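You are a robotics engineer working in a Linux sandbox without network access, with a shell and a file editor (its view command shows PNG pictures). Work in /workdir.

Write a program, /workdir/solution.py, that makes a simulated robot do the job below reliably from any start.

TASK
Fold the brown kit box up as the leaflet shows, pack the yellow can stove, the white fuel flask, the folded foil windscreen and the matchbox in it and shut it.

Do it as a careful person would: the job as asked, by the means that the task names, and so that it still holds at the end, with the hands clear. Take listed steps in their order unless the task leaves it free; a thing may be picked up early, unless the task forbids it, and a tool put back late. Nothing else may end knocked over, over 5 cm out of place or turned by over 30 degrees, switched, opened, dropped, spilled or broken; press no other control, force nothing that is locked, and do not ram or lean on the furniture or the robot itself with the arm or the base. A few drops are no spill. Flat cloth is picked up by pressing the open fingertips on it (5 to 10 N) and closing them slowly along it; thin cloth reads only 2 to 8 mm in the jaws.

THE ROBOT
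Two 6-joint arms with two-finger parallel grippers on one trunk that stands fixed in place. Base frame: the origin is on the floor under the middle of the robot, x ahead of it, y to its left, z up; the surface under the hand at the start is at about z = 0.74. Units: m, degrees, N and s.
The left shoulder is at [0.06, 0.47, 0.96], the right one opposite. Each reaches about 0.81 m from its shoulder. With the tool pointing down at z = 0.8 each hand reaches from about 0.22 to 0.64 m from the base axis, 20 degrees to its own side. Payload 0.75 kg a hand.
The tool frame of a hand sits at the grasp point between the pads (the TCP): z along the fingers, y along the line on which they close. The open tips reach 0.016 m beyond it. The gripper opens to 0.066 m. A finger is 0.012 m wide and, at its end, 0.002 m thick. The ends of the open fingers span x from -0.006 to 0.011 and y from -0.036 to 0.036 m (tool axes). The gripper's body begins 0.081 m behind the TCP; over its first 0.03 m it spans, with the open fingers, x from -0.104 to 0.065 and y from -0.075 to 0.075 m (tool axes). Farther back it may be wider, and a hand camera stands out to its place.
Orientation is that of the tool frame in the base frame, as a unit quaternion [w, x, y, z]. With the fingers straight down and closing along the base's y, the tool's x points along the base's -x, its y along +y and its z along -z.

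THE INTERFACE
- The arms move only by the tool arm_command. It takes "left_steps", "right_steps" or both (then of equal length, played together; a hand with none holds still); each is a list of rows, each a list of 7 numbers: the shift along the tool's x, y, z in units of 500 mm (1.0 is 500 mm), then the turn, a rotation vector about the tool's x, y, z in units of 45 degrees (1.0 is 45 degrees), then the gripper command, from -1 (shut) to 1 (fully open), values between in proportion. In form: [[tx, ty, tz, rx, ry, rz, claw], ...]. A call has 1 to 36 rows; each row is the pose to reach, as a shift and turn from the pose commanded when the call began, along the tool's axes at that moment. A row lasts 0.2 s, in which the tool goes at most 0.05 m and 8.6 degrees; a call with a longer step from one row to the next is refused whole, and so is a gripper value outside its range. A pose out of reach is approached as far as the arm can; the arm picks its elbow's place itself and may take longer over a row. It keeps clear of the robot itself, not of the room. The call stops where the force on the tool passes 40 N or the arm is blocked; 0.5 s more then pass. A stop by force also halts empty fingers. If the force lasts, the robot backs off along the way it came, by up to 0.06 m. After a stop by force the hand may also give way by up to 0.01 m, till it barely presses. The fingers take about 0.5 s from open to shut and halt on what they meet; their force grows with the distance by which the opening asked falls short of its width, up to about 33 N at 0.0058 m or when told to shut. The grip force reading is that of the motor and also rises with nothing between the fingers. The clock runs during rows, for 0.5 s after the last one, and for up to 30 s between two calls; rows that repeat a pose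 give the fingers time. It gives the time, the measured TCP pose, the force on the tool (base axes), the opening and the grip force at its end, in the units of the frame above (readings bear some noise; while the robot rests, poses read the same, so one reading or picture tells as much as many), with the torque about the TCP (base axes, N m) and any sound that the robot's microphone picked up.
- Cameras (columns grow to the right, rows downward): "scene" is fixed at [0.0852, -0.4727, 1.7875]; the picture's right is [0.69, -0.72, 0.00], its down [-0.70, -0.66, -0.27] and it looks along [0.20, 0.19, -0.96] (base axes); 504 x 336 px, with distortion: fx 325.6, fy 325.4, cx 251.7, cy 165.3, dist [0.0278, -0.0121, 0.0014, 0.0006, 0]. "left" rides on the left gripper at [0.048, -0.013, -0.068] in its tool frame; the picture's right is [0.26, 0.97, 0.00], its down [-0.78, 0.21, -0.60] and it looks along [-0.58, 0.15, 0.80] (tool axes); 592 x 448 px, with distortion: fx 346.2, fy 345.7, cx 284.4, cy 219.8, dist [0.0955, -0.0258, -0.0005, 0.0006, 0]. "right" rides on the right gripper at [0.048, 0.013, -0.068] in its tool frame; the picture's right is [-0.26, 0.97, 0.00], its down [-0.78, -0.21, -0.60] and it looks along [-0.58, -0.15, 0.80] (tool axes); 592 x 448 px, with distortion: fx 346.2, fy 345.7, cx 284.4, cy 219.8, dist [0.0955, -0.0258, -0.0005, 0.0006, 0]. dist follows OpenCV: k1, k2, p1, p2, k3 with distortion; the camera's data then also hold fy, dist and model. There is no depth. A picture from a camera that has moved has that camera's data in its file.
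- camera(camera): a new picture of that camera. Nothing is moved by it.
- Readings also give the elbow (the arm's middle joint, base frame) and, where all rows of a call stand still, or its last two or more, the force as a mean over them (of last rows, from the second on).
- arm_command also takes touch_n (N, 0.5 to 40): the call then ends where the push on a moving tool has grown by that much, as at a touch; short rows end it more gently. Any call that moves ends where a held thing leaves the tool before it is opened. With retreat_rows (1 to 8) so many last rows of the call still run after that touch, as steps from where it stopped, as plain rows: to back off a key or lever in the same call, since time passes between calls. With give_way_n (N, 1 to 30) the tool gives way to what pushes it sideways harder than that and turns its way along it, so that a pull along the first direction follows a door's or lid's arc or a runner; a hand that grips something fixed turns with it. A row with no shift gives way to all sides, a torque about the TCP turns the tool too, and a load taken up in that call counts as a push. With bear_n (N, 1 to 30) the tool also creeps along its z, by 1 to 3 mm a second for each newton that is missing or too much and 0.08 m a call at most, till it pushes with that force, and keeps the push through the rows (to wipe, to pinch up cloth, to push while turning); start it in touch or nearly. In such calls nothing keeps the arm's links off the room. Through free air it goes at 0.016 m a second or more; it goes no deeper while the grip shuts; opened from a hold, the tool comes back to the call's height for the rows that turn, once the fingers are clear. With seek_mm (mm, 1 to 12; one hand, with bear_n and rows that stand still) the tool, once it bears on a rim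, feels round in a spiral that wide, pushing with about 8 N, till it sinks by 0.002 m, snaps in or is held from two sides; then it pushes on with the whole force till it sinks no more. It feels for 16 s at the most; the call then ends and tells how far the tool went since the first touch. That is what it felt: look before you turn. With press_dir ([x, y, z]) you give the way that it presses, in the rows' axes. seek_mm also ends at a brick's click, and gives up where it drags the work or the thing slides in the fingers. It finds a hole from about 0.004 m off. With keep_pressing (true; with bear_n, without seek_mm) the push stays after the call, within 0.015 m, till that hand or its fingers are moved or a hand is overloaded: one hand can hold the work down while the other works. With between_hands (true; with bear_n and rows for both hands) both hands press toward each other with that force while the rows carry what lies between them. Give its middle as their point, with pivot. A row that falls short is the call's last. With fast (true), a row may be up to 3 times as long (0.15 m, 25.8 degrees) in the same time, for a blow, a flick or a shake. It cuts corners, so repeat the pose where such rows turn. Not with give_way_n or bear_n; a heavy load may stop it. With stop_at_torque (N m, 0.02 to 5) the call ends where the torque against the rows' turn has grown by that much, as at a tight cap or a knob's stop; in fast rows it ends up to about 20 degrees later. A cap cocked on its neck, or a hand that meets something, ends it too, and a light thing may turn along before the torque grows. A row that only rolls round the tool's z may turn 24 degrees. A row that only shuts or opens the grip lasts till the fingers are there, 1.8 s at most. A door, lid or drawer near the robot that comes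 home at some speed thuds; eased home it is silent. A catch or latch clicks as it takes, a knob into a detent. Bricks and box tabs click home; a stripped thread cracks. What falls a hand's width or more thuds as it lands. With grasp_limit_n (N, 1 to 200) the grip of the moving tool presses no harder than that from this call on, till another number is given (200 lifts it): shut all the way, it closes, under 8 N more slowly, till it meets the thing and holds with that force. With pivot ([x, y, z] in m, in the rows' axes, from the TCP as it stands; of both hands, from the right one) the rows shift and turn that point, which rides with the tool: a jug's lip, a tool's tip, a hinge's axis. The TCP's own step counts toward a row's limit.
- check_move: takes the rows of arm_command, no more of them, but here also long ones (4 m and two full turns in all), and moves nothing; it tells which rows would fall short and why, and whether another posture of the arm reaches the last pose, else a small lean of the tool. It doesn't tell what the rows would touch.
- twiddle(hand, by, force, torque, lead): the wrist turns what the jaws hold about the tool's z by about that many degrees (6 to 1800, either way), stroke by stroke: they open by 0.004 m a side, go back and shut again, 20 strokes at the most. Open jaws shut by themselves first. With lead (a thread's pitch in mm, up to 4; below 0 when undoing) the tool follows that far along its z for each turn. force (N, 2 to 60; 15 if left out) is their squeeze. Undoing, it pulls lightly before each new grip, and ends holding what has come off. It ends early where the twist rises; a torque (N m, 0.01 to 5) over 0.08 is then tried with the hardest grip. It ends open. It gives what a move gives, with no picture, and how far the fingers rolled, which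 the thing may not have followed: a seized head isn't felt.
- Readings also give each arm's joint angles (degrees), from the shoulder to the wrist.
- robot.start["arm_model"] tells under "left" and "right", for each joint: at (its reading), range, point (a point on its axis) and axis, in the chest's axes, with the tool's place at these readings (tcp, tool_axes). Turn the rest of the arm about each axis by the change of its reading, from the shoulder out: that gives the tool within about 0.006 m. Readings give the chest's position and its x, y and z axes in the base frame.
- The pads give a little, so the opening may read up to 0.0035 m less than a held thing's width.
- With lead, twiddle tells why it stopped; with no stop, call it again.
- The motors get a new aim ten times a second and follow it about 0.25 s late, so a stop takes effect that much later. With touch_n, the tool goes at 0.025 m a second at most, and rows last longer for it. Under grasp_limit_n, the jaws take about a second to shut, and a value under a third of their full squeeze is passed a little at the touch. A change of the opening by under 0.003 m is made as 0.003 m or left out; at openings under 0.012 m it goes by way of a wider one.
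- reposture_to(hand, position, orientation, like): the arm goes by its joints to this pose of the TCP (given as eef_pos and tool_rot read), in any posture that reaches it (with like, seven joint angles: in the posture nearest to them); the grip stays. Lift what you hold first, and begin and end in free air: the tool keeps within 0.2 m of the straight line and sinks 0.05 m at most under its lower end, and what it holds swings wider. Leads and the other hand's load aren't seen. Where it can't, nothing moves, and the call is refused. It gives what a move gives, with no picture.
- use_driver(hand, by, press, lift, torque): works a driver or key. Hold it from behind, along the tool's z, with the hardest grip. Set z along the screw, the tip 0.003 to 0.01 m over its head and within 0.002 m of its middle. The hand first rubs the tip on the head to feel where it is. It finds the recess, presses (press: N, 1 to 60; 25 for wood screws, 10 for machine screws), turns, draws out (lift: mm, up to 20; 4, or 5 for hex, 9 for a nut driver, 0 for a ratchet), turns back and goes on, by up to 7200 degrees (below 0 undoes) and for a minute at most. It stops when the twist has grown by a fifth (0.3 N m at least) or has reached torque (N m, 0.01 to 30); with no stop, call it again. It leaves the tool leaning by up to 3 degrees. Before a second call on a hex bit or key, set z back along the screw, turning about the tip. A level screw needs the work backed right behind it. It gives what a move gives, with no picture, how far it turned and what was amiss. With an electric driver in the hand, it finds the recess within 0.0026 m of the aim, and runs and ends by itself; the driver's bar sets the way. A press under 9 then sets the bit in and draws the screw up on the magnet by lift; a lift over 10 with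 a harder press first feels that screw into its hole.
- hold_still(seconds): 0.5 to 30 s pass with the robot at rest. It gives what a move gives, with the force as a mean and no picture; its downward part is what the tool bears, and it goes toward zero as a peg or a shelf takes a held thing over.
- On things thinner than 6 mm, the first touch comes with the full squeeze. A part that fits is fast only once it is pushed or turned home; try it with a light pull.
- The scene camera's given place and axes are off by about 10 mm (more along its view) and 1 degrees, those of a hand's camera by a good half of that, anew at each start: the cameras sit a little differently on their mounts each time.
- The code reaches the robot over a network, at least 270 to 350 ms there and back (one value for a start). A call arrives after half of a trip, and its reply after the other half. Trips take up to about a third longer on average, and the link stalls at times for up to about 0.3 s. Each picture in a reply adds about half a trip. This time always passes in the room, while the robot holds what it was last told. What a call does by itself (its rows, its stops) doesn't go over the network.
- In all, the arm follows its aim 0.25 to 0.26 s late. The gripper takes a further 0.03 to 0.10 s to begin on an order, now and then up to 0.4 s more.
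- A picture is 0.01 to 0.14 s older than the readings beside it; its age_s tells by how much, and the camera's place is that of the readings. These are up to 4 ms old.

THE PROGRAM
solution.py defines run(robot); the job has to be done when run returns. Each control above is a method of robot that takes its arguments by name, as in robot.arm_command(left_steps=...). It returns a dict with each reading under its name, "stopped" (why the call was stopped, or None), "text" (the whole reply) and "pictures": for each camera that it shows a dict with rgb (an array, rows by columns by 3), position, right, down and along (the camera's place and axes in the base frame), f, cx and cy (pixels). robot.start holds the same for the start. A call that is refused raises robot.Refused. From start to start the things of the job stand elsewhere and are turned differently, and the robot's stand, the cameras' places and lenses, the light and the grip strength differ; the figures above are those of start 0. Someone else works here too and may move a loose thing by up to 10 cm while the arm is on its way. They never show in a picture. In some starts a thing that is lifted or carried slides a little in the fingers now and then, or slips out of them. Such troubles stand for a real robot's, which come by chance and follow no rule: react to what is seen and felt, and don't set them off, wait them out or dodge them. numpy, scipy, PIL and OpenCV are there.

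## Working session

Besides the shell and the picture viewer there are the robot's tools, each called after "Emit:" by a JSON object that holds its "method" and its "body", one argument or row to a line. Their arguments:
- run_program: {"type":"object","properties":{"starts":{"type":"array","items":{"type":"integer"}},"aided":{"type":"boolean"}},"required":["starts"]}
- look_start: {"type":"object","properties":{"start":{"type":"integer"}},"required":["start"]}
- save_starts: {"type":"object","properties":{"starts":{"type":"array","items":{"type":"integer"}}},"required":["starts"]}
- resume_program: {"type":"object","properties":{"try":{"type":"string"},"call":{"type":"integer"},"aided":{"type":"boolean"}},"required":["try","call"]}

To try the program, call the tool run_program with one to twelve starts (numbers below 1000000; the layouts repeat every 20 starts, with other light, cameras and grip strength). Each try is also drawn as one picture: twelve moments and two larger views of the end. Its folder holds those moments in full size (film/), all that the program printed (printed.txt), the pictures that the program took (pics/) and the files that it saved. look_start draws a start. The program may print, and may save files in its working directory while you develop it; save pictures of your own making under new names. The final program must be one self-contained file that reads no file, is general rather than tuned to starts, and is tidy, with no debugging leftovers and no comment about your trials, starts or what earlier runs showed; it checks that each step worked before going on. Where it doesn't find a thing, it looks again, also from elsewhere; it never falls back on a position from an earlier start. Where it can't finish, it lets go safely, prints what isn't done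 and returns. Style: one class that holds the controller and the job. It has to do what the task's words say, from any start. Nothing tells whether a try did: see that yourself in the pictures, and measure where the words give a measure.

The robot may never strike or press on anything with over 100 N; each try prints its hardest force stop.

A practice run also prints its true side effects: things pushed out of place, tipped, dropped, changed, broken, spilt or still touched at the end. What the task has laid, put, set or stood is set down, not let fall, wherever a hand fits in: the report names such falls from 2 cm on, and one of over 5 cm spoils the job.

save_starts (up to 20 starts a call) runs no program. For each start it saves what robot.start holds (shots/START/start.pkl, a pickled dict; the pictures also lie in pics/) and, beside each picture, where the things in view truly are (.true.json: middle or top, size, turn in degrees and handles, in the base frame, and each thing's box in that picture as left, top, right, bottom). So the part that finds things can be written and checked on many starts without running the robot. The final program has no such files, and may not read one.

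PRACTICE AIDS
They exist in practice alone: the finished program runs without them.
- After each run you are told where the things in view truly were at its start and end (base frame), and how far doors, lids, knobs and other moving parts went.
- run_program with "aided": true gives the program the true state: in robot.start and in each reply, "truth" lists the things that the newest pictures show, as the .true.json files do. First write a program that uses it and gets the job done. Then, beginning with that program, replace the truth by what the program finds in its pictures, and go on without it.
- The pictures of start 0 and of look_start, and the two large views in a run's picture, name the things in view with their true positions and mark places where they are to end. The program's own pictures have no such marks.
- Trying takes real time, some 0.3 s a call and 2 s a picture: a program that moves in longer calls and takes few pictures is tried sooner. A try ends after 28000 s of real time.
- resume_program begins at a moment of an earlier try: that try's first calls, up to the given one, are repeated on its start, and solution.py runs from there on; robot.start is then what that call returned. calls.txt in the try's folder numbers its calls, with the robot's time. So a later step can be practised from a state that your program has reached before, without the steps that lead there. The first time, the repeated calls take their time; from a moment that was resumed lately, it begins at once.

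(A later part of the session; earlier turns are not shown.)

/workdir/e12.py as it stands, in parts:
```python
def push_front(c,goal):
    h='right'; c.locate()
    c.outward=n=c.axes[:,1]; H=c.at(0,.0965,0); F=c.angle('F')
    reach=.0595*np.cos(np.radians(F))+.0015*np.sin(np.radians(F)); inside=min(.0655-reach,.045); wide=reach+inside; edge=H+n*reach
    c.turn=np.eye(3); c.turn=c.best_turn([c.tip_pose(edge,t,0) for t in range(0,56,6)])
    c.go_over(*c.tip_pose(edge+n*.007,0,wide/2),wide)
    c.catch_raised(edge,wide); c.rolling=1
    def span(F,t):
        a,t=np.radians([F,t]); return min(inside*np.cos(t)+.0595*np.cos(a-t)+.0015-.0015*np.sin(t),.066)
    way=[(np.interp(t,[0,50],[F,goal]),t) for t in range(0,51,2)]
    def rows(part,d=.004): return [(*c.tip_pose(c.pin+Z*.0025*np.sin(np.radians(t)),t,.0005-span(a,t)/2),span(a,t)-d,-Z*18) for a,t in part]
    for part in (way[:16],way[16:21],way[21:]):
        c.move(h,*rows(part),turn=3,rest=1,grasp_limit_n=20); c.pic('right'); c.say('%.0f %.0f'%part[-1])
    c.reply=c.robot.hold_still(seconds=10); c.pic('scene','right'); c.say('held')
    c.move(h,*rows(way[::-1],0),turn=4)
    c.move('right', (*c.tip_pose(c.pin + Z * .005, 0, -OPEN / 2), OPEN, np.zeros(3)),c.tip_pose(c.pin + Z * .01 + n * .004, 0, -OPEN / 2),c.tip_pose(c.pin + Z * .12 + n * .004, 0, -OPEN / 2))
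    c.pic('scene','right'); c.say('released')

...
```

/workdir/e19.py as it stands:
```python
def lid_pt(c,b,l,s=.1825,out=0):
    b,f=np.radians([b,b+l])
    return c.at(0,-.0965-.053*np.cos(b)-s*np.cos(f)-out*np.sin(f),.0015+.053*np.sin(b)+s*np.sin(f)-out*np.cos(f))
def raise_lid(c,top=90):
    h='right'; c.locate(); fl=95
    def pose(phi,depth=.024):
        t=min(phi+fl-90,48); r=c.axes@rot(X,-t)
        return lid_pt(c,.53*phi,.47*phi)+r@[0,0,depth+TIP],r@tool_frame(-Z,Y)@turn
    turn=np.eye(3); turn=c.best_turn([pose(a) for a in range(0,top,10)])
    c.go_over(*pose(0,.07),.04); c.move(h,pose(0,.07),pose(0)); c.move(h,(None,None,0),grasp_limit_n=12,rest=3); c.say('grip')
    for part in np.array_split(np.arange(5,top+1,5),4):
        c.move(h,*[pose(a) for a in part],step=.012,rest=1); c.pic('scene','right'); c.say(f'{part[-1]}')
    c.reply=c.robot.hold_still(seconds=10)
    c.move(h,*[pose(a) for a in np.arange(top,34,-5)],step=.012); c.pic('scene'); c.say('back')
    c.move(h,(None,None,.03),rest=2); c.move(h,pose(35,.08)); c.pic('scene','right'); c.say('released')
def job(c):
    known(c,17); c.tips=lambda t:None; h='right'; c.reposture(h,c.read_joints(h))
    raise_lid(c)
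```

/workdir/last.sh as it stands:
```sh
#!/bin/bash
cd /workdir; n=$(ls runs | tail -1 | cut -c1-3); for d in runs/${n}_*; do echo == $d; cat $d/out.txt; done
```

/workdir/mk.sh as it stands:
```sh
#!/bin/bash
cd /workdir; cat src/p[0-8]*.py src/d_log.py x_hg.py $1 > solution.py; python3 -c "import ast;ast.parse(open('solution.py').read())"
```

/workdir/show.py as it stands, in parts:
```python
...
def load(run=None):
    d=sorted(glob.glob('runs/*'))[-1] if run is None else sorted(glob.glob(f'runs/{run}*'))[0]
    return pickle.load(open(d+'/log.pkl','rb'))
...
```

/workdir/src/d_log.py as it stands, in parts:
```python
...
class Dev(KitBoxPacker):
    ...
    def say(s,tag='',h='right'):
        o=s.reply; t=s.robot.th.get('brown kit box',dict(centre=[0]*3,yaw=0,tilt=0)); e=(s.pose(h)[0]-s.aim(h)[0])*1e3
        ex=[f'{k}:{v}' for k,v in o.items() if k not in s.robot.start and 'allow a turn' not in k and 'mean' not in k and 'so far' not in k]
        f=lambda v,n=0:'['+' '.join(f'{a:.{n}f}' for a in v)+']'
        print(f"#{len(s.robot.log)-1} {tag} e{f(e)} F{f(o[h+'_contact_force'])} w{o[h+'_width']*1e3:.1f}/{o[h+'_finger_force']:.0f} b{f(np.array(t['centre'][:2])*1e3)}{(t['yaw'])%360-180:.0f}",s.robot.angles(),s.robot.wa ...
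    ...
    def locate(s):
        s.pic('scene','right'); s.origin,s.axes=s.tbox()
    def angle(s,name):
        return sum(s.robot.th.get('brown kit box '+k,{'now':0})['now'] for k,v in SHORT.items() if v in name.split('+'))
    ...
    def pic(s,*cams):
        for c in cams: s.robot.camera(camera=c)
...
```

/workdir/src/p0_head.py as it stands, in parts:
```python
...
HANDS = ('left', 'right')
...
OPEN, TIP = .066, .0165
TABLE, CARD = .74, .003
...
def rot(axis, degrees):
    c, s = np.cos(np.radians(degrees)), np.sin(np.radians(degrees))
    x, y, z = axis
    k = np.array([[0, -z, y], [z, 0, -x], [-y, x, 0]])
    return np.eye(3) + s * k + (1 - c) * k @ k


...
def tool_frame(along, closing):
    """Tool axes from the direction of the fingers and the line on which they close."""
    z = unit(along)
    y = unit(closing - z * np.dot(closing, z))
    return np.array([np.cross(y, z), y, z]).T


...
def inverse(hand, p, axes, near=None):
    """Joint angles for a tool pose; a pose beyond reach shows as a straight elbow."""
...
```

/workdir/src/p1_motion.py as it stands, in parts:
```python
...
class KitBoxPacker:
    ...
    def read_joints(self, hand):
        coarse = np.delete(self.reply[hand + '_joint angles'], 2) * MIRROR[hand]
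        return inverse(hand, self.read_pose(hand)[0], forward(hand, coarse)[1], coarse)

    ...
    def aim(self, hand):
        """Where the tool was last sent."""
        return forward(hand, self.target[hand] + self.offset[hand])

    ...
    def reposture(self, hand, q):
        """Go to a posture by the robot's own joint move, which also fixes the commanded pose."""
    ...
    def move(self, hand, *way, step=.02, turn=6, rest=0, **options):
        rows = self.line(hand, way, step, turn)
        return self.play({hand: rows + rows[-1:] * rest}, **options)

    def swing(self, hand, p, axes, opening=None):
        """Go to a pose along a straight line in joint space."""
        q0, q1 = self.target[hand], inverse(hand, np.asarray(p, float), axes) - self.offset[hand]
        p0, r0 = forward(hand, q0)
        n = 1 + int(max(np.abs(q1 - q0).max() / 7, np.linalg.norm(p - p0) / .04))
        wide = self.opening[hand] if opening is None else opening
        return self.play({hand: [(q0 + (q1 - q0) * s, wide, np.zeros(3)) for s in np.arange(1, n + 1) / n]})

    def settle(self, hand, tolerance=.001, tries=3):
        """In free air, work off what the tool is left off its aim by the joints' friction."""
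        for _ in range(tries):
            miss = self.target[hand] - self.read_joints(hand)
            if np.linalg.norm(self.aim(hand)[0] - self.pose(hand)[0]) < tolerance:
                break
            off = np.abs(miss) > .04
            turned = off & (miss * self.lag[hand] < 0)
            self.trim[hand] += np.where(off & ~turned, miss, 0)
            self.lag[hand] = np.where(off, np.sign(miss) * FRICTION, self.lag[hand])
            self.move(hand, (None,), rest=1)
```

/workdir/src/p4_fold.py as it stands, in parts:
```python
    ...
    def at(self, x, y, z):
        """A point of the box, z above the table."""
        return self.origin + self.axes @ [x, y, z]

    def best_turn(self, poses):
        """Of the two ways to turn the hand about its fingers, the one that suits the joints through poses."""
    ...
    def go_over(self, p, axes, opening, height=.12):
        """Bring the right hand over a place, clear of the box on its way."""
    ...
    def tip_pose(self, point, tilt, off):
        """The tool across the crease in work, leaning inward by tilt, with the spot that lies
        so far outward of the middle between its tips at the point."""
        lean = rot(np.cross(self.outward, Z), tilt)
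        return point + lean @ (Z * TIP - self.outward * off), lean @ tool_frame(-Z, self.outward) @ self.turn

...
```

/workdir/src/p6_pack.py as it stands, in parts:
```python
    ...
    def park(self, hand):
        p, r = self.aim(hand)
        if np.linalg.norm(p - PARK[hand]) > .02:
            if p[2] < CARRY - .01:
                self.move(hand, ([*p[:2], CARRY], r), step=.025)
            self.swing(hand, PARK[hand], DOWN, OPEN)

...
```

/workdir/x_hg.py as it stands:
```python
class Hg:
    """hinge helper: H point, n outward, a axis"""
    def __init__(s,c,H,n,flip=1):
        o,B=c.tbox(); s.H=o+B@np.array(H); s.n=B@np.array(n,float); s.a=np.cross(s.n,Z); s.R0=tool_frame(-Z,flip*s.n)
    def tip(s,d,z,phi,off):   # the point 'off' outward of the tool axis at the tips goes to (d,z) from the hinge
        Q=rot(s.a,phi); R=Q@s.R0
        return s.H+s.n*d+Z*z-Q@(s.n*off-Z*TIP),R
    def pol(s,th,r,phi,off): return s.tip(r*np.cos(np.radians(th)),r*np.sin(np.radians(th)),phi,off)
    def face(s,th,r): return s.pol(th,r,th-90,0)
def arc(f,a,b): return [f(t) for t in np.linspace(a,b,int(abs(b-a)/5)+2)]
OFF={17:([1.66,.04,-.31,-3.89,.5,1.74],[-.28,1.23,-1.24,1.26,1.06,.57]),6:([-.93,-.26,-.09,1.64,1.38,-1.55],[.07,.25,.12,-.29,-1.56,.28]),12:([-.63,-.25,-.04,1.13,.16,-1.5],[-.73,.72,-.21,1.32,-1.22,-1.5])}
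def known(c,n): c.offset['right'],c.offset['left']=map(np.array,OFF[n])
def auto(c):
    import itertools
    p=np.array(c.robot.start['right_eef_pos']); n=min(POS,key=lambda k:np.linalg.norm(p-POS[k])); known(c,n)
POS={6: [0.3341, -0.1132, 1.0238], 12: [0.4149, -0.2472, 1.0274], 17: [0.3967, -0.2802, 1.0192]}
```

Emit:
{"method": "resume_program", "body": {
  "try": "075_start17",
  "call": 1077,
  "aided": true
}}

```text
start 17: the program crashed; ended at 2074 s after 3 calls; force stops 0; side effects: none; picture: runs/076_start17/film.png
truly, at the start (base frame, m): brown kit box middle [0.409, -0.329, 0.741], turned -179.0 degrees; yellow can stove middle [0.402, -0.044, 0.772], turned 110.0 degrees; brown kit box inside top [0.409, -0.331, 0.743], turned -179.0 degrees; white fuel flask middle [0.473, 0.025, 0.761], turned 110.0 degrees; folded foil windscreen middle [0.553, 0.054, 0.758], turned 110.0 degrees; matchbox middle [0.373, 0.036, 0.757], turned -160.0 degrees; brown kit box front wall middle [0.407, -0.206, 0.741], turned to -0.0 degrees (shut 90.0, open 0.0); brown kit box wall top middle [0.406, -0.176, 0.741], turned to -0.0 degrees (shut 90.0, open 0.0); brown kit box right side middle [0.286, -0.331, 0.741], turned to 0.0 degrees (shut 90.0, open 0.0); brown kit box inner wall middle [0.405, -0.146, 0.741], turned to -0.0 degrees (shut 90.0, open 0.0); brown kit box right front ear middle [0.284, -0.209, 0.741], turned to -0.0 degrees (shut 90.0, open 0.0); brown kit box left side middle [0.532, -0.326, 0.741], turned to 0.0 degrees (shut 90.0, open 0.0); brown kit box left front ear middle [0.53, -0.204, 0.741], turned to -0.0 degrees (shut 90.0, open 0.0); brown kit box back wall middle [0.412, -0.452, 0.741], turned to -0.0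 degrees (shut 90.0, open 0.0); brown kit box right back ear middle [0.289, -0.454, 0.741], turned to 0.0 degrees (shut 90.0, open 0.0); brown kit box left back ear middle [0.535, -0.449, 0.741], turned to 0.0 degrees (shut 90.0, open 0.0)
truly, at the end (base frame, m): brown kit box middle [0.409, -0.377, 0.741], turned -180.0 degrees; yellow can stove middle [0.354, -0.416, 0.766], turned -149.0 degrees; brown kit box inside top [0.409, -0.378, 0.743], turned -180.0 degrees; white fuel flask middle [0.441, -0.419, 0.755], turned -179.0 degrees; folded foil windscreen middle [0.439, -0.338, 0.752], turned -179.0 degrees; matchbox middle [0.353, -0.338, 0.751], turned -180.0 degrees; brown kit box right back ear middle [0.341, -0.475, 0.768], turned to 80.7 degrees (shut 90.0, open 0.0); brown kit box right side middle [0.312, -0.377, 0.768], turned to 89.1 degrees (shut 90.0, open 0.0); brown kit box left back ear middle [0.477, -0.475, 0.768], turned to 80.7 degrees (shut 90.0, open 0.0); brown kit box back wall middle [0.409, -0.5, 0.742], turned to 0.0 degrees (shut 90.0, open 0.0); brown kit box right lid wing middle [0.319, -0.621, 0.762], turned to 96.1 degrees (shut 90.0, open 0.0); brown kit box wall top middle [0.409, -0.283, 0.795], turned to 87.8 degrees (shut 90.0, open 0.0); brown kit box left side middle [0.506, -0.377, 0.768], turned to 89.1 degrees (shut 90.0, open 0.0); brown kit box lid middle [0.409, -0.618, 0.742], turned to -0.0 degrees (shut 90.0, open 0.0); brown kit box inner wall middle [0.409, -0.287, 0.769], turned to 91.4 degrees (shut 90.0, open 0.0); brown kit box left lid wing middle [0.499, -0.621, 0.762], turned to 97.1 degrees (shut 90.0, open 0.0)
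truly, parts that move: brown kit box front wall turns from 90 (shut) to 0 (open) degrees: -0 at the start, -0 to -0 on the way, -0 at the end; brown kit box wall top turns from 90 (shut) to 0 (open) degrees: -0 at the start, -0 to 87.8 on the way, 87.8 at the end; brown kit box right side turns from 90 (shut) to 0 (open) degrees: 0 at the start, 0 to 89.1 on the way, 89.1 at the end; brown kit box inner wall turns from 90 (shut) to 0 (open) degrees: -0 at the start, -0 to 91.4 on the way, 91.4 at the end; brown kit box right front ear turns from 90 (shut) to 0 (open) degrees: -0 at the start, -0 to 89.6 on the way, 89.6 at the end; brown kit box left side turns from 90 (shut) to 0 (open) degrees: 0 at the start, 0 to 89.1 on the way, 89.1 at the end; brown kit box left front ear turns from 90 (shut) to 0 (open) degrees: -0 at the start, -0 to -0 on the way, -0 at the end; brown kit box back wall turns from 90 (shut) to 0 (open) degrees: -0 at the start, -0 to -0 on the way, 0 at the end
Traceback (most recent call last):
  File "solution.py", line 656, in run
    try: job(c)
         ~~~^^^
  File "solution.py", line 691, in job
    raise_lid(c)
    ~~~~~~~~~^^^
  File "solution.py", line 683, in raise_lid
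    c.go_over(*pose(0,.07),.04); c.move(h,pose(0,.07),pose(0)); c.move(h,(None,None,0),grasp_limit_n=12,rest=3); c.say('grip')
    ~~~~~~~~~^^^^^^^^^^^^^^^^^^
  File "solution.py", line 271, in go_over
    self.swing('right', [*p[:2], max(p[2], TABLE + height)], axes, opening)
    ~~~~~~~~~~^^^^^^^^^^^^^^^^^^^^^^^^^^^^^^^^^^^^^^^^^^^^^^^^^^^^^^^^^^^^^
  File "solution.py", line 234, in swing
    return self.play({hand: [(q0 + (q1 - q0) * s, wide, np.zeros(3)) for s in np.arange(1, n + 1) / n]})
           ~~~~~~~~~^^^^^^^^^^^^^^^^^^^^^^^^^^^^^^^^^^^^^^^^^^^^^^^^^^^^^^^^^^^^^^^^^^^^^^^^^^^^^^^^^^^^
  File "solution.py", line 186, in play
    raise Trouble(f'a move is beyond the reach of the {hand} arm')
<run_path>.Trouble: a move is beyond the reach of the right arm
```

```bash
cd /workdir && ./last.sh | cut -c1-200
```

```text
== runs/076_start17
```

```bash
cd /workdir && sed -i "s/fl=c.angle('fl')/fl=95/" e19.py && ./mk.sh e19.py
```

```text
(no output)
```

Emit:
{"method": "resume_program", "body": {
  "try": "075_start17",
  "call": 1077,
  "aided": true
}}

```text
start 17: the program ran to its end; ended at 2118 s after 25 calls; force stops 0; side effects: none; picture: runs/077_start17/film.png
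truly, at the start (base frame, m): brown kit box middle [0.409, -0.329, 0.741], turned -179.0 degrees; yellow can stove middle [0.402, -0.044, 0.772], turned 110.0 degrees; brown kit box inside top [0.409, -0.331, 0.743], turned -179.0 degrees; white fuel flask middle [0.473, 0.025, 0.761], turned 110.0 degrees; folded foil windscreen middle [0.553, 0.054, 0.758], turned 110.0 degrees; matchbox middle [0.373, 0.036, 0.757], turned -160.0 degrees; brown kit box front wall middle [0.407, -0.206, 0.741], turned to -0.0 degrees (shut 90.0, open 0.0); brown kit box wall top middle [0.406, -0.176, 0.741], turned to -0.0 degrees (shut 90.0, open 0.0); brown kit box right side middle [0.286, -0.331, 0.741], turned to 0.0 degrees (shut 90.0, open 0.0); brown kit box inner wall middle [0.405, -0.146, 0.741], turned to -0.0 degrees (shut 90.0, open 0.0); brown kit box right front ear middle [0.284, -0.209, 0.741], turned to -0.0 degrees (shut 90.0, open 0.0); brown kit box left side middle [0.532, -0.326, 0.741], turned to 0.0 degrees (shut 90.0, open 0.0); brown kit box left front ear middle [0.53, -0.204, 0.741], turned to -0.0 degrees (shut 90.0, open 0.0); brown kit box back wall middle [0.412, -0.452, 0.741], turned to -0.0 degrees (shut 90.0, open 0.0); brown kit box right back ear middle [0.289, -0.454, 0.741], turned to 0.0 degrees (shut 90.0, open 0.0); brown kit box left back ear middle [0.535, -0.449, 0.741], turned to 0.0 degrees (shut 90.0, open 0.0)
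truly, at the end (base frame, m): brown kit box middle [0.408, -0.355, 0.741], turned -179.0 degrees; yellow can stove middle [0.352, -0.333, 0.766], turned -145.0 degrees; brown kit box inside top [0.408, -0.357, 0.743], turned -179.0 degrees; white fuel flask middle [0.44, -0.33, 0.755], turned -179.0 degrees; folded foil windscreen middle [0.438, -0.287, 0.752], turned -179.0 degrees; matchbox middle [0.352, -0.286, 0.751], turned -179.0 degrees; brown kit box lid flap middle [0.414, -0.685, 0.763], turned to 96.9 degrees (shut 90.0, open 0.0); brown kit box right lid wing middle [0.323, -0.601, 0.762], turned to 96.0 degrees (shut 90.0, open 0.0); brown kit box lid middle [0.412, -0.596, 0.741], turned to -0.0 degrees (shut 90.0, open 0.0); brown kit box left lid wing middle [0.502, -0.598, 0.762], turned to 97.1 degrees (shut 90.0, open 0.0); brown kit box back wall middle [0.41, -0.478, 0.741], turned to 0.0 degrees (shut 90.0, open 0.0); brown kit box right back ear middle [0.342, -0.454, 0.768], turned to 80.6 degrees (shut 90.0, open 0.0); brown kit box left back ear middle [0.478, -0.452, 0.768], turned to 80.6 degrees (shut 90.0, open 0.0); green camp t-shirt middle [0.662, -0.71, 0.775], its own corners (two of the hem, then the upper outer ends) [[0.742, -0.715, 0.742], [0.666, -0.733, 0.741], [0.649, -0.611, 0.741], [0.722, -0.783, 0.743]], the middle of its top edge [0.584, -0.649, 0.743], 17% lying open; brown kit box right side middle [0.311, -0.357, 0.768], turned to 89.1 degrees (shut 90.0, open 0.0); brown kit box left side middle [0.505, -0.353, 0.768], turned to 89.1 degrees (shut 90.0, open 0.0)
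truly, parts that move: brown kit box front wall turns from 90 (shut) to 0 (open) degrees: -0 at the start, -0 to -0 on the way, -0 at the end; brown kit box wall top turns from 90 (shut) to 0 (open) degrees: -0 at the start, -0 to 87.8 on the way, 87.8 at the end; brown kit box right side turns from 90 (shut) to 0 (open) degrees: 0 at the start, 0 to 89.1 on the way, 89.1 at the end; brown kit box inner wall turns from 90 (shut) to 0 (open) degrees: -0 at the start, -0 to 91.4 on the way, 91.4 at the end; brown kit box right front ear turns from 90 (shut) to 0 (open) degrees: -0 at the start, -0 to -0 on the way, -0 at the end; brown kit box left side turns from 90 (shut) to 0 (open) degrees: 0 at the start, 0 to 89.1 on the way, 89.1 at the end; brown kit box left front ear turns from 90 (shut) to 0 (open) degrees: -0 at the start, -0 to -0 on the way, -0 at the end; brown kit box back wall turns from 90 (shut) to 0 (open) degrees: -0 at the start, -0 to 5.8 on the way, 0 at the end
```

```bash
cd /workdir && ./last.sh | cut -c1-200
```

```text
== runs/077_start17
#6 grip e[-3 2 -5] F[2 -2 4] w2.3/14 b[409 -373]0 SR=89 SL=89 eRB=81 eLB=81 wL=97 wR=96 fl=95   
#9 25 e[-2 -1 -4] F[6 -4 -4] w2.3/14 b[410 -365]0 B=6 L=5 fl=102   
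#12 50 e[0 -1 -1] F[0 -1 -6] w2.3/14 b[413 -332]0 fl=109   
#15 70 e[0 -1 -2] F[-0 -2 -6] w2.3/14 b[411 -288]1 fl=104   
#18 90 e[1 -1 -2] F[-7 -4 -1] w2.3/14 b[412 -227]0 fl=101   
#21 back e[0 1 -2] F[-7 1 1] w2.3/14 b[408 -352]1 fl=108   
#25 released e[0 -0 -1] F[-1 -1 -4] w30.1/0 b[408 -355]1 fl=97   
```

```bash
cd /workdir
cat > e19.py <<'E'
def lid_pt(c,b,l,s=.1825,out=0):
    b,f=np.radians([b,b+l])
    return c.at(0,-.0965-.053*np.cos(b)-s*np.cos(f)-out*np.sin(f),.0015+.053*np.sin(b)+s*np.sin(f)-out*np.cos(f))
def shift_box(c,goal):
    h='right'; c.locate(); spot=np.array([0,.0933,.034+TIP]); r=tool_frame(-Z,Y); r=r@c.best_turn([(c.at(*spot),c.axes@r),(goal+spot,r)])
    c.go_over(c.at(*spot),c.axes@r,.034); c.move(h,(c.at(*spot),c.axes@r)); c.move(h,(None,None,0),grasp_limit_n=12,rest=3)
    c.move(h,(goal+spot,r,None,-Z*3),step=.012,rest=1); c.move(h,(None,None,.034,np.zeros(3)),rest=2); c.move(h,(goal+spot+Z*.08,)); c.locate(); c.say('shifted')
def hold_pose(c,back=0):
    r=c.axes@rot(X,-40); return c.at(-.0965,.05,.038)+r@Z*(TIP+back),r@tool_frame(-Z,X)
def hold_box(c):
    h='left'; p,r=hold_pose(c,.07); print(inverse(h,*hold_pose(c)).round(),file=c.robot.out)
    c.swing(h,p+Z*.04,r,.05); c.move(h,(p,r)); c.settle(h); c.move(h,hold_pose(c),step=.01,rest=1); c.say('at wall',h)
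    c.move(h,(None,None,0),grasp_limit_n=200,rest=3); c.move(h,(None,None,None,-Z*10),rest=1); c.pic('scene'); c.say('holding',h)
def raise_lid(c,top=90):
    h='right'; c.locate(); fl=95
    def pose(phi,depth=.024):
        t=min(phi+fl-90,48); r=c.axes@rot(X,-t)
        return lid_pt(c,.53*phi,.47*phi)+r@[0,0,depth+TIP],r@tool_frame(-Z,Y)@turn
    turn=np.eye(3); turn=c.best_turn([pose(a) for a in range(0,top,10)])
    c.go_over(*pose(0,.07),.04); c.move(h,pose(0,.07),pose(0)); c.move(h,(None,None,0),grasp_limit_n=12,rest=3); c.say('grip')
    for part in np.array_split(np.arange(5,top+1,5),4):
        c.move(h,*[pose(a) for a in part],step=.012,rest=1); c.pic('scene'); c.say(f'{part[-1]}')
    c.reply=c.robot.hold_still(seconds=10)
    c.move(h,*[pose(a) for a in np.arange(top,39,-5)],step=.012); c.pic('scene'); c.say('back')
    c.move(h,(None,None,.03),rest=2); c.move(h,pose(40,.08)); c.pic('scene','right'); c.say('released')
def job(c):
    known(c,17); c.tips=lambda t:None
    for h in HANDS: c.reposture(h,c.read_joints(h))
    shift_box(c,np.array([.385,-.275,TABLE])); c.park('right'); hold_box(c); raise_lid(c)
E
./mk.sh e19.py; python3 - <<'E'
exec(open('/workdir/src/p0_head.py').read())
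r=rot(X,-40); p=np.array([.385-.0965,-.275+.05,.778])+r@Z*TIP; R=r@tool_frame(-Z,X); print(R.round(2),inverse('left',p,R).round())
E
```

```text
[[ 0.    1.    0.  ]
 [ 0.77  0.   -0.64]
 [-0.64  0.   -0.77]] [-68.  73.  25. -20.  45.  32.]
```

```bash
cd /workdir && python3 - <<'E'
import pickle
exec(open('/workdir/src/p0_head.py').read())
S=pickle.load(open('shots/17/start.pkl','rb'))
for j in S['arm_model']['left']['joints'] if isinstance(S['arm_model']['left'],dict) and 'joints' in S['arm_model']['left'] else []: print(j['range'],end=' ')
print()
for x,y,yaw in((.385,-.275,0),(.37,-.275,0),(.37,-.27,0),(.37,-.29,-10),(.37,-.29,10)):
  for tilt in(35,40,45,50,55):
    B=rot(Z,yaw); gy=.0885-.006-(.057-.038)*np.tan(np.radians(tilt+12))
    r=B@rot(X,-tilt); p=np.array([x,y,.74])+B@[-.0965,gy,.038]+r@Z*TIP; q=inverse('left',p,r@tool_frame(-Z,X)); print(x,y,yaw,tilt,round(gy,3),q[1:3].round(),end=' | ')
  print()
E
```

```text
0.385 -0.275 0 35 0.062 [74. 21.] | 0.385 -0.275 0 40 0.058 [69. 34.] | 0.385 -0.275 0 45 0.053 [67. 41.] | 0.385 -0.275 0 50 0.047 [67. 44.] | 0.385 -0.275 0 55 0.038 [68. 45.] | 
0.37 -0.275 0 35 0.062 [70. 30.] | 0.37 -0.275 0 40 0.058 [66. 39.] | 0.37 -0.275 0 45 0.053 [65. 45.] | 0.37 -0.275 0 50 0.047 [65. 48.] | 0.37 -0.275 0 55 0.038 [66. 48.] | 
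0.37 -0.27 0 35 0.062 [68. 35.] | 0.37 -0.27 0 40 0.058 [65. 43.] | 0.37 -0.27 0 45 0.053 [64. 48.] | 0.37 -0.27 0 50 0.047 [64. 51.] | 0.37 -0.27 0 55 0.038 [65. 51.] | 
0.37 -0.29 -10 35 0.062 [79. 12.] | 0.37 -0.29 -10 40 0.058 [75. 22.] | 0.37 -0.29 -10 45 0.053 [71. 32.] | 0.37 -0.29 -10 50 0.047 [71. 36.] | 0.37 -0.29 -10 55 0.038 [72. 37.] | 
0.37 -0.29 10 35 0.062 [79. 12.] | 0.37 -0.29 10 40 0.058 [80. 12.] | 0.37 -0.29 10 45 0.053 [75. 25.] | 0.37 -0.29 10 50 0.047 [73. 32.] | 0.37 -0.29 10 55 0.038 [74. 33.] | 
```

```bash
cd /workdir && sed -i 's/rot(X,-40); return/rot(X,-47); return/; s/\[.385,-.275,TABLE\]/[.37,-.272,TABLE]/' e19.py && ./mk.sh e19.py; python3 - <<'E'
import pickle
S=pickle.load(open('/workdir/shots/17/start.pkl','rb')); m=S['arm_model']['left']; print(str(m)[:900])
E
```

```text
{'at': [61.86, 26.53, 0.0, 52.93, 0.04, 101.85, 61.52], 'range': [[-175.0, 175.0], [-104.0, 70.0], [0.0, 0.0], [2.0, 178.0], [-175.0, 175.0], [-105.0, 126.0], [-175.0, 175.0]], 'point': [[0.06, 0.47, -0.0481], [0.06, 0.47, 0.0], [0.06, 0.47, 0.0], [0.1483, 0.3048, 0.2418], [0.2411, 0.1315, 0.2784], [0.2874, 0.0448, 0.2966], [0.2862, 0.0468, 0.1919]], 'axis': [[0.0, 0.0, -1.0], [0.8818, 0.4716, 0.0], [0.0, 0.0, 0.0], [0.8818, 0.4716, 0.0], [-0.4637, 0.8669, -0.1828], [0.8819, 0.4715, -0.0007], [0.0115, -0.0199, 0.9997]], 'slides': [False, False, False, False, False, False, False], 'tcp': [0.2852, 0.0487, 0.0969], 'tool_axes': [[-0.9999, 0.0052, 0.0108], [0.0054, 0.9998, 0.0199], [-0.0107, 0.0199, -0.9997]]}
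```

Emit:
{"method": "resume_program", "body": {
  "try": "075_start17",
  "call": 1077,
  "aided": true
}}

```text
start 17: the program ran to its end; ended at 2151 s after 42 calls; force stops 0; side effects: kit box right side is still touched; picture: runs/078_start17/film.png
truly, at the start (base frame, m): brown kit box middle [0.409, -0.329, 0.741], turned -179.0 degrees; yellow can stove middle [0.402, -0.044, 0.772], turned 110.0 degrees; brown kit box inside top [0.409, -0.331, 0.743], turned -179.0 degrees; white fuel flask middle [0.473, 0.025, 0.761], turned 110.0 degrees; folded foil windscreen middle [0.553, 0.054, 0.758], turned 110.0 degrees; matchbox middle [0.373, 0.036, 0.757], turned -160.0 degrees; brown kit box front wall middle [0.407, -0.206, 0.741], turned to -0.0 degrees (shut 90.0, open 0.0); brown kit box wall top middle [0.406, -0.176, 0.741], turned to -0.0 degrees (shut 90.0, open 0.0); brown kit box right side middle [0.286, -0.331, 0.741], turned to 0.0 degrees (shut 90.0, open 0.0); brown kit box inner wall middle [0.405, -0.146, 0.741], turned to -0.0 degrees (shut 90.0, open 0.0); brown kit box right front ear middle [0.284, -0.209, 0.741], turned to -0.0 degrees (shut 90.0, open 0.0); brown kit box left side middle [0.532, -0.326, 0.741], turned to 0.0 degrees (shut 90.0, open 0.0); brown kit box left front ear middle [0.53, -0.204, 0.741], turned to -0.0 degrees (shut 90.0, open 0.0); brown kit box back wall middle [0.412, -0.452, 0.741], turned to -0.0 degrees (shut 90.0, open 0.0); brown kit box right back ear middle [0.289, -0.454, 0.741], turned to 0.0 degrees (shut 90.0, open 0.0); brown kit box left back ear middle [0.535, -0.449, 0.741], turned to 0.0 degrees (shut 90.0, open 0.0)
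truly, at the end (base frame, m): brown kit box middle [0.38, -0.276, 0.741], turned -180.0 degrees; yellow can stove middle [0.324, -0.315, 0.766], turned -148.0 degrees; brown kit box inside top [0.38, -0.278, 0.743], turned -180.0 degrees; white fuel flask middle [0.411, -0.318, 0.755], turned -179.0 degrees; folded foil windscreen middle [0.41, -0.236, 0.752], turned -179.0 degrees; matchbox middle [0.323, -0.238, 0.751], turned -179.0 degrees; brown kit box right side middle [0.283, -0.276, 0.768], turned to 89.0 degrees (shut 90.0, open 0.0); brown kit box lid flap middle [0.381, -0.554, 0.887], turned to 92.3 degrees (shut 90.0, open 0.0); brown kit box wall top middle [0.379, -0.182, 0.795], turned to 82.1 degrees (shut 90.0, open 0.0); brown kit box inner wall middle [0.379, -0.186, 0.769], turned to 97.0 degrees (shut 90.0, open 0.0); brown kit box lid middle [0.381, -0.496, 0.814], turned to 18.7 degrees (shut 90.0, open 0.0); brown kit box left lid wing middle [0.47, -0.485, 0.833], turned to 97.1 degrees (shut 90.0, open 0.0); brown kit box right back ear middle [0.312, -0.374, 0.769], turned to 81.8 degrees (shut 90.0, open 0.0); brown kit box left side middle [0.477, -0.275, 0.768], turned to 88.7 degrees (shut 90.0, open 0.0); brown kit box back wall middle [0.38, -0.398, 0.75], turned to 18.7 degrees (shut 90.0, open 0.0); kit goods board middle [0.469, 0.023, 0.75], turned 110.0 degrees
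truly, parts that move: brown kit box front wall turns from 90 (shut) to 0 (open) degrees: -0 at the start, -0 to 89.5 on the way, 89.5 at the end; brown kit box wall top turns from 90 (shut) to 0 (open) degrees: -0 at the start, -0 to 87.8 on the way, 82.1 at the end; brown kit box right side turns from 90 (shut) to 0 (open) degrees: 0 at the start, 0 to 89.5 on the way, 89 at the end; brown kit box inner wall turns from 90 (shut) to 0 (open) degrees: -0 at the start, -0 to 97 on the way, 97 at the end; brown kit box right front ear turns from 90 (shut) to 0 (open) degrees: -0 at the start, -0 to -0 on the way, -0 at the end; brown kit box left side turns from 90 (shut) to 0 (open) degrees: 0 at the start, 0 to 89.1 on the way, 88.7 at the end; brown kit box left front ear turns from 90 (shut) to 0 (open) degrees: -0 at the start, -0 to -0 on the way, -0 at the end; brown kit box back wall turns from 90 (shut) to 0 (open) degrees: -0 at the start, -0.9 to 47.9 on the way, 18.7 at the end
```

```bash
cd /workdir && ./last.sh | cut -c1-200
```

```text
== runs/078_start17
#12 shifted e[0 -0 -4] F[1 -0 -4] w33.8/0 b[375 -276]0 F=90 T=85 I=94 SR=89 SL=89 eLB=81 wR=96   
[-68.  66.  44. -34.  30.  46.]
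#19 at wall e[3 0 3] F[-7 16 5] w51.1/0 b[375 -276]0 wL=97   
#22 holding e[2 -0 2] F[6 -13 9] w1.8/33 b[379 -278]0 eRB=81   
#27 grip e[-5 -1 -4] F[-4 1 3] w2.3/14 b[378 -278]0 fl=95 F~93 z1  
#29 25 e[-3 -3 -2] F[1 -2 -5] w2.3/14 b[379 -277]0 B=13 L=12 F~94 z1  
#31 50 e[-1 -2 -3] F[1 -1 -6] w2.3/14 b[380 -276]0 B=23 L=28 fl=87 F~94 z1  
#33 70 e[-0 -0 -3] F[-8 -4 -2] w2.3/15 b[380 -276]1 T=82 I=97 eRB=84 eLB=83 B=32 L=39 fl=66 F~93 z1  
#35 90 e[-1 -1 -1] F[-9 -7 -1] w2.3/14 b[381 -275]1 eLB=86 B=48 L=42 fl=50 F~94 z-1  
#38 back e[-0 -1 -1] F[6 1 -0] w2.3/14 b[380 -276]0 eRB=82 B=19 L=22 fl=94 F~93 z1  
#42 released e[1 -1 -1] F[-0 -1 -4] w30.1/0 b[380 -276]0 L=19 fl=92 F~93 z-1  
```

```bash
cd /workdir
sed -n '/^def lid_pt/,/^def job/p' e19.py | sed '$d' > e20.py; cat >> e20.py <<'E'
def close_lid(c):
    h='right'; c.locate(); phi=c.angle('B+L')
    def pose(b,l,out=.007,s=.158):
        t=np.clip(b+l-95,-45,0); r=c.axes@rot(X,-t)
        return lid_pt(c,b,l,s,out*(1 if b+l<120 else (180-b-l)/80+.25))+r@Z*TIP,r@tool_frame(-Z,X)@turn
    turn=np.eye(3); turn=c.best_turn([pose(a/2,a/2) for a in range(30,181,30)])
    p,r=pose(phi/2,phi/2,.025,.215); print(p,file=c.robot.out)
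    c.go_over(p+Z*.1-Y*.0,r,.05); c.move(h,(p,r),pose(phi/2,phi/2,.025)); c.pic('scene'); c.say('behind')
    way=[(a/2,a/2) for a in np.arange(phi,90,6)]+[(b,np.interp(b,[45,91],[45,48])) for b in np.arange(48,92,4)]+[(91,52)]
    for part in np.array_split(way,4):
        c.move(h,*[pose(*a) for a in part],step=.015,rest=1); c.pic('scene'); c.say('%.0f %.0f'%tuple(part[-1]))
    c.reply=c.robot.hold_still(seconds=10); c.locate()
    c.move('left',(None,None,.04),rest=2); p,r=hold_pose(c,.06); c.move('left',(p,r),step=.01); c.move('left',(p+Z*.05,)); c.park('left'); c.pic('scene'); c.say('left off')
    for l in (60,68,74,80,85,90):
        c.move(h,pose(91,l),step=.008,rest=1); c.pic('scene'); c.say(f'{l}')
    c.move(h,(None,None,None,-Z*12),rest=2); c.pic('scene'); c.say('pressed')
    c.reply=c.robot.hold_still(seconds=10)
    c.move(h,(None,None,None,np.zeros(3)),(c.aim(h)[0]+Z*.1,),step=.005); c.pic('scene','right'); c.say('off'); c.park(h)
    c.reply=c.robot.hold_still(seconds=20); c.pic('scene','right'); c.robot.shown={}; c.say('end')
def job(c):
    known(c,17); c.tips=lambda t:None; h='right'; c.reposture(h,c.read_joints(h)); c.opening['left']=0
    close_lid(c)
E
./mk.sh e20.py
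```

```text
(no output)
```

Emit:
{"method": "resume_program", "body": {
  "try": "078_start17",
  "call": 1119,
  "aided": true
}}

```text
start 17: the program ran to its end; ended at 2257 s after 44 calls; force stops 2, the hardest at 41 N; side effects: none; picture: runs/079_start17/film.png
truly, at the start (base frame, m): brown kit box middle [0.409, -0.329, 0.741], turned -179.0 degrees; yellow can stove middle [0.402, -0.044, 0.772], turned 110.0 degrees; brown kit box inside top [0.409, -0.331, 0.743], turned -179.0 degrees; white fuel flask middle [0.473, 0.025, 0.761], turned 110.0 degrees; folded foil windscreen middle [0.553, 0.054, 0.758], turned 110.0 degrees; matchbox middle [0.373, 0.036, 0.757], turned -160.0 degrees; brown kit box front wall middle [0.407, -0.206, 0.741], turned to -0.0 degrees (shut 90.0, open 0.0); brown kit box wall top middle [0.406, -0.176, 0.741], turned to -0.0 degrees (shut 90.0, open 0.0); brown kit box right side middle [0.286, -0.331, 0.741], turned to 0.0 degrees (shut 90.0, open 0.0); brown kit box inner wall middle [0.405, -0.146, 0.741], turned to -0.0 degrees (shut 90.0, open 0.0); brown kit box right front ear middle [0.284, -0.209, 0.741], turned to -0.0 degrees (shut 90.0, open 0.0); brown kit box left side middle [0.532, -0.326, 0.741], turned to 0.0 degrees (shut 90.0, open 0.0); brown kit box left front ear middle [0.53, -0.204, 0.741], turned to -0.0 degrees (shut 90.0, open 0.0); brown kit box back wall middle [0.412, -0.452, 0.741], turned to -0.0 degrees (shut 90.0, open 0.0); brown kit box right back ear middle [0.289, -0.454, 0.741], turned to 0.0 degrees (shut 90.0, open 0.0); brown kit box left back ear middle [0.535, -0.449, 0.741], turned to 0.0 degrees (shut 90.0, open 0.0)
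truly, at the end (base frame, m): brown kit box middle [0.382, -0.24, 0.741], turned 173.0 degrees; yellow can stove middle [0.321, -0.274, 0.766], turned -155.0 degrees; brown kit box inside top [0.382, -0.242, 0.743], turned 173.0 degrees; white fuel flask middle [0.406, -0.288, 0.755], turned 174.0 degrees; folded foil windscreen middle [0.416, -0.207, 0.752], turned 173.0 degrees; matchbox middle [0.329, -0.196, 0.751], turned 174.0 degrees; brown kit box lid flap middle [0.354, -0.467, 0.933], turned to 81.1 degrees (shut 90.0, open 0.0); brown kit box lid middle [0.358, -0.433, 0.842], turned to 30.6 degrees (shut 90.0, open 0.0); brown kit box left lid wing middle [0.449, -0.429, 0.856], turned to 97.0 degrees (shut 90.0, open 0.0); brown kit box right lid wing middle [0.271, -0.407, 0.856], turned to 95.9 degrees (shut 90.0, open 0.0); brown kit box back wall middle [0.367, -0.36, 0.753], turned to 26.2 degrees (shut 90.0, open 0.0); brown kit box left back ear middle [0.438, -0.345, 0.769], turned to 82.0 degrees (shut 90.0, open 0.0); brown kit box right back ear middle [0.303, -0.329, 0.769], turned to 82.1 degrees (shut 90.0, open 0.0); brown kit box left side middle [0.478, -0.252, 0.768], turned to 88.8 degrees (shut 90.0, open 0.0); brown kit box right side middle [0.286, -0.229, 0.768], turned to 88.8 degrees (shut 90.0, open 0.0); brown kit box wall top middle [0.393, -0.147, 0.795], turned to 82.0 degrees (shut 90.0, open 0.0)
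truly, parts that move: brown kit box front wall turns from 90 (shut) to 0 (open) degrees: -0 at the start, -0 to -0 on the way, -0 at the end; brown kit box wall top turns from 90 (shut) to 0 (open) degrees: -0 at the start, -0 to 87.8 on the way, 82 at the end; brown kit box right side turns from 90 (shut) to 0 (open) degrees: 0 at the start, 0 to 89.5 on the way, 88.8 at the end; brown kit box inner wall turns from 90 (shut) to 0 (open) degrees: -0 at the start, -0 to 97.2 on the way, 97.2 at the end; brown kit box right front ear turns from 90 (shut) to 0 (open) degrees: -0 at the start, -0 to -0 on the way, -0 at the end; brown kit box left side turns from 90 (shut) to 0 (open) degrees: 0 at the start, 0 to 89.1 on the way, 88.8 at the end; brown kit box left front ear turns from 90 (shut) to 0 (open) degrees: -0 at the start, -0 to -0 on the way, -0 at the end; brown kit box back wall turns from 90 (shut) to 0 (open) degrees: -0 at the start, -0.9 to 90.5 on the way, 26.2 at the end
```

```bash
cd /workdir && ./last.sh | cut -c1-200
```

```text
== runs/079_start17
[ 0.38       -0.62035295  0.88088519]
#6 behind e[-2 -1 -2] F[1 -1 4] w50.1/0 b[380 -276]0 T=82 I=97 SR=89 SL=89 eRB=82 B=19 L=19 wL=97 wR=96 fl=92 F~94 z-1  
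#8 34 34 e[-0 -1 -2] F[8 -4 -1] w50.1/0 b[380 -276]0 eRB=84 B=32 L=37 F~94 z-1  
#10 52 45 e[1 -1 -2] F[-6 -4 -1] w50.4/1 b[380 -276]0 B=54 L=44 F~94 z-1  
#12 72 47 e[2 -1 -2] F[-7 -4 -1] w50.1/0 b[380 -276]0 B=75 F~94 z-1  
#14 91 52 e[1 -1 -2] F[-6 -6 -0] w50.4/1 b[380 -276]0 L=54 F~94 z-1  
#22 left off e[3 1 -2] F[-3 -2 1] w50.1/0 b[373 -251]-7 B=90 L=50 F~93 z-1  
#24 60 e[3 -0 0] F[-3 -3 2] w50.1/0 b[373 -251]-7 L=58 F~93 z-1  
#26 68 e[3 -0 -0] F[-2 -3 3] w50.4/0 b[373 -251]-7 L=67 F~93 z-1  
#28 74 e[2 -1 -1] F[3 -1 3] w50.4/0 b[373 -251]-7 L=74 F~93 z-1  
#30 80 e[3 -3 11] F[-6 -7 24] w49.2/0 b[374 -249]-7 L=75 F~93 z-1  
#32 85 e[0 0 0] F[-0 -1 2] w49.7/0 b[377 -247]-7  F~93 z-1  stopped in r stopped in row 3 (right hand):the force on the tool passed its limit at 41 N (the readings are from after the stop); the comman
#34 90 e[0 0 0] F[2 2 1] w50.1/0 b[382 -241]-7 fl=91 F~93 z-1  stopped in r stopped in row 6 (right hand):the force on the tool passed its limit at 41 N (the readings are from after the stop); the com
#36 pressed e[0 -0 -0] F[1 1 4] w49.9/0 b[382 -241]-7 B=89 L=77 F~93 z-1  
#40 off e[3 -0 4] F[1 1 -5] w50.1/0 b[382 -240]-7 eRB=86 eLB=86 L=44 fl=89 F~93 z-1  
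#44 end e[-1 0 2] F[3 0 -0] w66.0/0 b[382 -240]-7 T=82 SR=89 SL=89 eRB=82 eLB=82 B=26 L=31 wL=97 wR=96 fl=81 F~93 z-1  
```

```bash
cd /workdir
sed -n '/^def lid_pt/,/^def job/p' e19.py | sed '$d' > e20.py; cat >> e20.py <<'E'
def close_lid(c):
    h='right'; c.locate(); phi=c.angle('B+L'); c.outward=-c.axes[:,1]
    def pose(b,l,t=-42,w=0,out=.003,s=.157):
        return (*c.tip_pose(lid_pt(c,b,l,s,out),t,w/2),w)
    c.turn=np.eye(3); c.turn=c.best_turn([pose(a/2,a/2,t)[:2] for a,t in((40,-42),(90,-42),(140,-42),(140,0),(170,30))])
    p,r,_=pose(phi/2,phi/2,-42,0,.03,.215)
    c.go_over(p+Z*.1,r,0); c.move(h,(p,r),pose(phi/2,phi/2,-42,0,.03)); c.pic('scene'); c.say('behind')
    way=[(a/2,a/2) for a in np.arange(phi,90,6)]+[(b,np.interp(b,[45,90],[45,48])) for b in np.arange(48,91,4)]+[(90,54)]
    for part in np.array_split(way,2):
        c.move(h,*[pose(*a) for a in part],step=.015,rest=1); c.pic('scene'); c.say('%.0f %.0f'%tuple(part[-1]))
    c.move(h,*[pose(90,54,-42,w) for w in np.linspace(0,.056,8)],*[pose(90,54,t,.056) for t in range(-40,7,5)],rest=1); c.pic('scene','right'); c.say('forked')
    c.move(h,*[pose(90,54,5,w) for w in np.linspace(.056,.03,7)],rest=2,grasp_limit_n=5); c.pic('scene','right'); c.say('tucked')
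    c.move('left',(None,None,.03),rest=2); c.move('left',(c.aim('left')[0]+Z*.02,),(hold_pose(c,.05)[0]+Z*.04,),step=.008); c.park('left'); c.pic('scene'); c.say('left off')
    for l in (65,74,78,82):
        c.move(h,pose(90,l,l-49,.03),step=.008,rest=1); c.pic('scene'); c.say(f'{l}')
    c.move(h,*[pose(90,82,t,w) for t,w in zip(np.linspace(33,0,8),np.linspace(.032,.04,8))],rest=1); c.pic('scene'); c.say('level')
    c.move(h,*[pose(90,82,-3,w) for w in np.linspace(.04,.016,5)],pose(90,90,-3,.016),step=.006,rest=1); c.pic('scene'); c.say('down')
    c.move(h,(None,None,None,-Z*12),rest=2); c.pic('scene'); c.say('pressed')
    c.reply=c.robot.hold_still(seconds=10)
    c.move(h,(None,None,None,np.zeros(3)),(c.aim(h)[0]+Z*.1,),step=.005); c.pic('scene','right'); c.say('off'); c.park(h)
    c.reply=c.robot.hold_still(seconds=20); c.pic('scene','right'); c.robot.shown={}; c.say('end')
def job(c):
    known(c,17); c.tips=lambda t:None; h='right'; c.reposture(h,c.read_joints(h)); c.opening['left']=0
    close_lid(c)
E
./mk.sh e20.py
```

```text
(no output)
```

Emit:
{"method": "resume_program", "body": {
  "try": "078_start17",
  "call": 1119,
  "aided": true
}}

```text
start 17: the program ran to its end; ended at 2251 s after 42 calls; force stops 0; side effects: none; picture: runs/080_start17/film.png
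truly, at the start (base frame, m): brown kit box middle [0.409, -0.329, 0.741], turned -179.0 degrees; yellow can stove middle [0.402, -0.044, 0.772], turned 110.0 degrees; brown kit box inside top [0.409, -0.331, 0.743], turned -179.0 degrees; white fuel flask middle [0.473, 0.025, 0.761], turned 110.0 degrees; folded foil windscreen middle [0.553, 0.054, 0.758], turned 110.0 degrees; matchbox middle [0.373, 0.036, 0.757], turned -160.0 degrees; brown kit box front wall middle [0.407, -0.206, 0.741], turned to -0.0 degrees (shut 90.0, open 0.0); brown kit box wall top middle [0.406, -0.176, 0.741], turned to -0.0 degrees (shut 90.0, open 0.0); brown kit box right side middle [0.286, -0.331, 0.741], turned to 0.0 degrees (shut 90.0, open 0.0); brown kit box inner wall middle [0.405, -0.146, 0.741], turned to -0.0 degrees (shut 90.0, open 0.0); brown kit box right front ear middle [0.284, -0.209, 0.741], turned to -0.0 degrees (shut 90.0, open 0.0); brown kit box left side middle [0.532, -0.326, 0.741], turned to 0.0 degrees (shut 90.0, open 0.0); brown kit box left front ear middle [0.53, -0.204, 0.741], turned to -0.0 degrees (shut 90.0, open 0.0); brown kit box back wall middle [0.412, -0.452, 0.741], turned to -0.0 degrees (shut 90.0, open 0.0); brown kit box right back ear middle [0.289, -0.454, 0.741], turned to 0.0 degrees (shut 90.0, open 0.0); brown kit box left back ear middle [0.535, -0.449, 0.741], turned to 0.0 degrees (shut 90.0, open 0.0)
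truly, at the end (base frame, m): brown kit box middle [0.383, -0.274, 0.742], turned -179.0 degrees; yellow can stove middle [0.328, -0.313, 0.766], turned -147.0 degrees; brown kit box inside top [0.383, -0.276, 0.743], turned -179.0 degrees; white fuel flask middle [0.416, -0.313, 0.755], turned -177.0 degrees; folded foil windscreen middle [0.414, -0.232, 0.752], turned -178.0 degrees; matchbox middle [0.326, -0.236, 0.752], turned -179.0 degrees; brown kit box right lid wing middle [0.296, -0.511, 0.786], turned to 96.0 degrees (shut 90.0, open 0.0); brown kit box lid flap middle [0.387, -0.602, 0.811], turned to 69.9 degrees (shut 90.0, open 0.0); brown kit box lid middle [0.386, -0.512, 0.765], turned to 15.8 degrees (shut 90.0, open 0.0); brown kit box left lid wing middle [0.475, -0.509, 0.786], turned to 97.0 degrees (shut 90.0, open 0.0); brown kit box right back ear middle [0.317, -0.372, 0.769], turned to 81.7 degrees (shut 90.0, open 0.0); brown kit box back wall middle [0.384, -0.397, 0.742], turned to -0.8 degrees (shut 90.0, open 0.0); brown kit box left back ear middle [0.452, -0.371, 0.769], turned to 81.7 degrees (shut 90.0, open 0.0); brown kit box right side middle [0.287, -0.275, 0.768], turned to 89.4 degrees (shut 90.0, open 0.0); brown kit box left side middle [0.48, -0.273, 0.768], turned to 88.8 degrees (shut 90.0, open 0.0); brown kit box wall top middle [0.382, -0.18, 0.795], turned to 82.1 degrees (shut 90.0, open 0.0)
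truly, parts that move: brown kit box front wall turns from 90 (shut) to 0 (open) degrees: -0 at the start, -0 to 89.5 on the way, 89.5 at the end; brown kit box wall top turns from 90 (shut) to 0 (open) degrees: -0 at the start, -0 to 82.1 on the way, 82.1 at the end; brown kit box right side turns from 90 (shut) to 0 (open) degrees: 0 at the start, 0 to 89.4 on the way, 89.4 at the end; brown kit box inner wall turns from 90 (shut) to 0 (open) degrees: -0 at the start, -0 to 97 on the way, 97 at the end; brown kit box right front ear turns from 90 (shut) to 0 (open) degrees: -0 at the start, -0 to 89.6 on the way, 89.6 at the end; brown kit box left side turns from 90 (shut) to 0 (open) degrees: 0 at the start, 0 to 88.8 on the way, 88.8 at the end; brown kit box left front ear turns from 90 (shut) to 0 (open) degrees: -0 at the start, -0 to -0 on the way, -0 at the end; brown kit box back wall turns from 90 (shut) to 0 (open) degrees: -0 at the start, -0.8 to -0 on the way, -0.8 at the end
```

```bash
cd /workdir && ./last.sh | cut -c1-200
```

```text
== runs/080_start17
#6 behind e[-5 -25 -1] F[2 -16 -1] w8.5/14 b[385 -269]3 F=90 T=82 I=97 SR=89 eRF=90 eRB=82 wL=97 wR=96 fl=75   
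#8 42 42 e[0 0 0] F[2 0 0] w0.0/16 b[383 -273]1 L=16 fl=70   stopped in r stopped in row 23 (right hand):the held thing left the tool; the commanded pose is now the measured one
#10 90 54 e[3 -2 1] F[1 -2 4] w0.0/17 b[383 -273]1 SL=89 eLB=82   
#13 forked e[4 -0 2] F[-6 -6 -0] w55.9/0 b[383 -273]1    
#16 tucked e[3 -1 -0] F[6 6 -2] w30.8/0 b[383 -273]1    
#20 left off e[2 -2 1] F[5 3 -2] w30.8/0 b[383 -274]1    
#22 65 e[4 -1 2] F[-6 -7 1] w30.8/0 b[383 -274]1    
#24 74 e[5 -1 2] F[-5 -7 1] w30.8/0 b[383 -274]1    
#26 78 e[4 -2 2] F[-7 -8 1] w30.8/0 b[383 -274]1    
#28 82 e[5 -1 3] F[-6 -7 2] w30.8/0 b[383 -274]1    
#30 level e[3 -2 -0] F[6 6 -2] w39.8/0 b[383 -274]1    
#32 down e[3 -2 2] F[-0 -0 4] w15.9/0 b[383 -274]1    
#34 pressed e[-3 -7 -9] F[1 1 4] w15.9/0 b[383 -274]1    
#38 off e[3 -1 1] F[1 0 -4] w15.9/0 b[383 -274]1    
#42 end e[-1 -1 3] F[4 1 -1] w65.5/0 b[383 -274]1 T=82 SR=89 SL=89 eRB=82 eLB=82 L=16 wL=97 wR=96 fl=70 F~93 z1  
```

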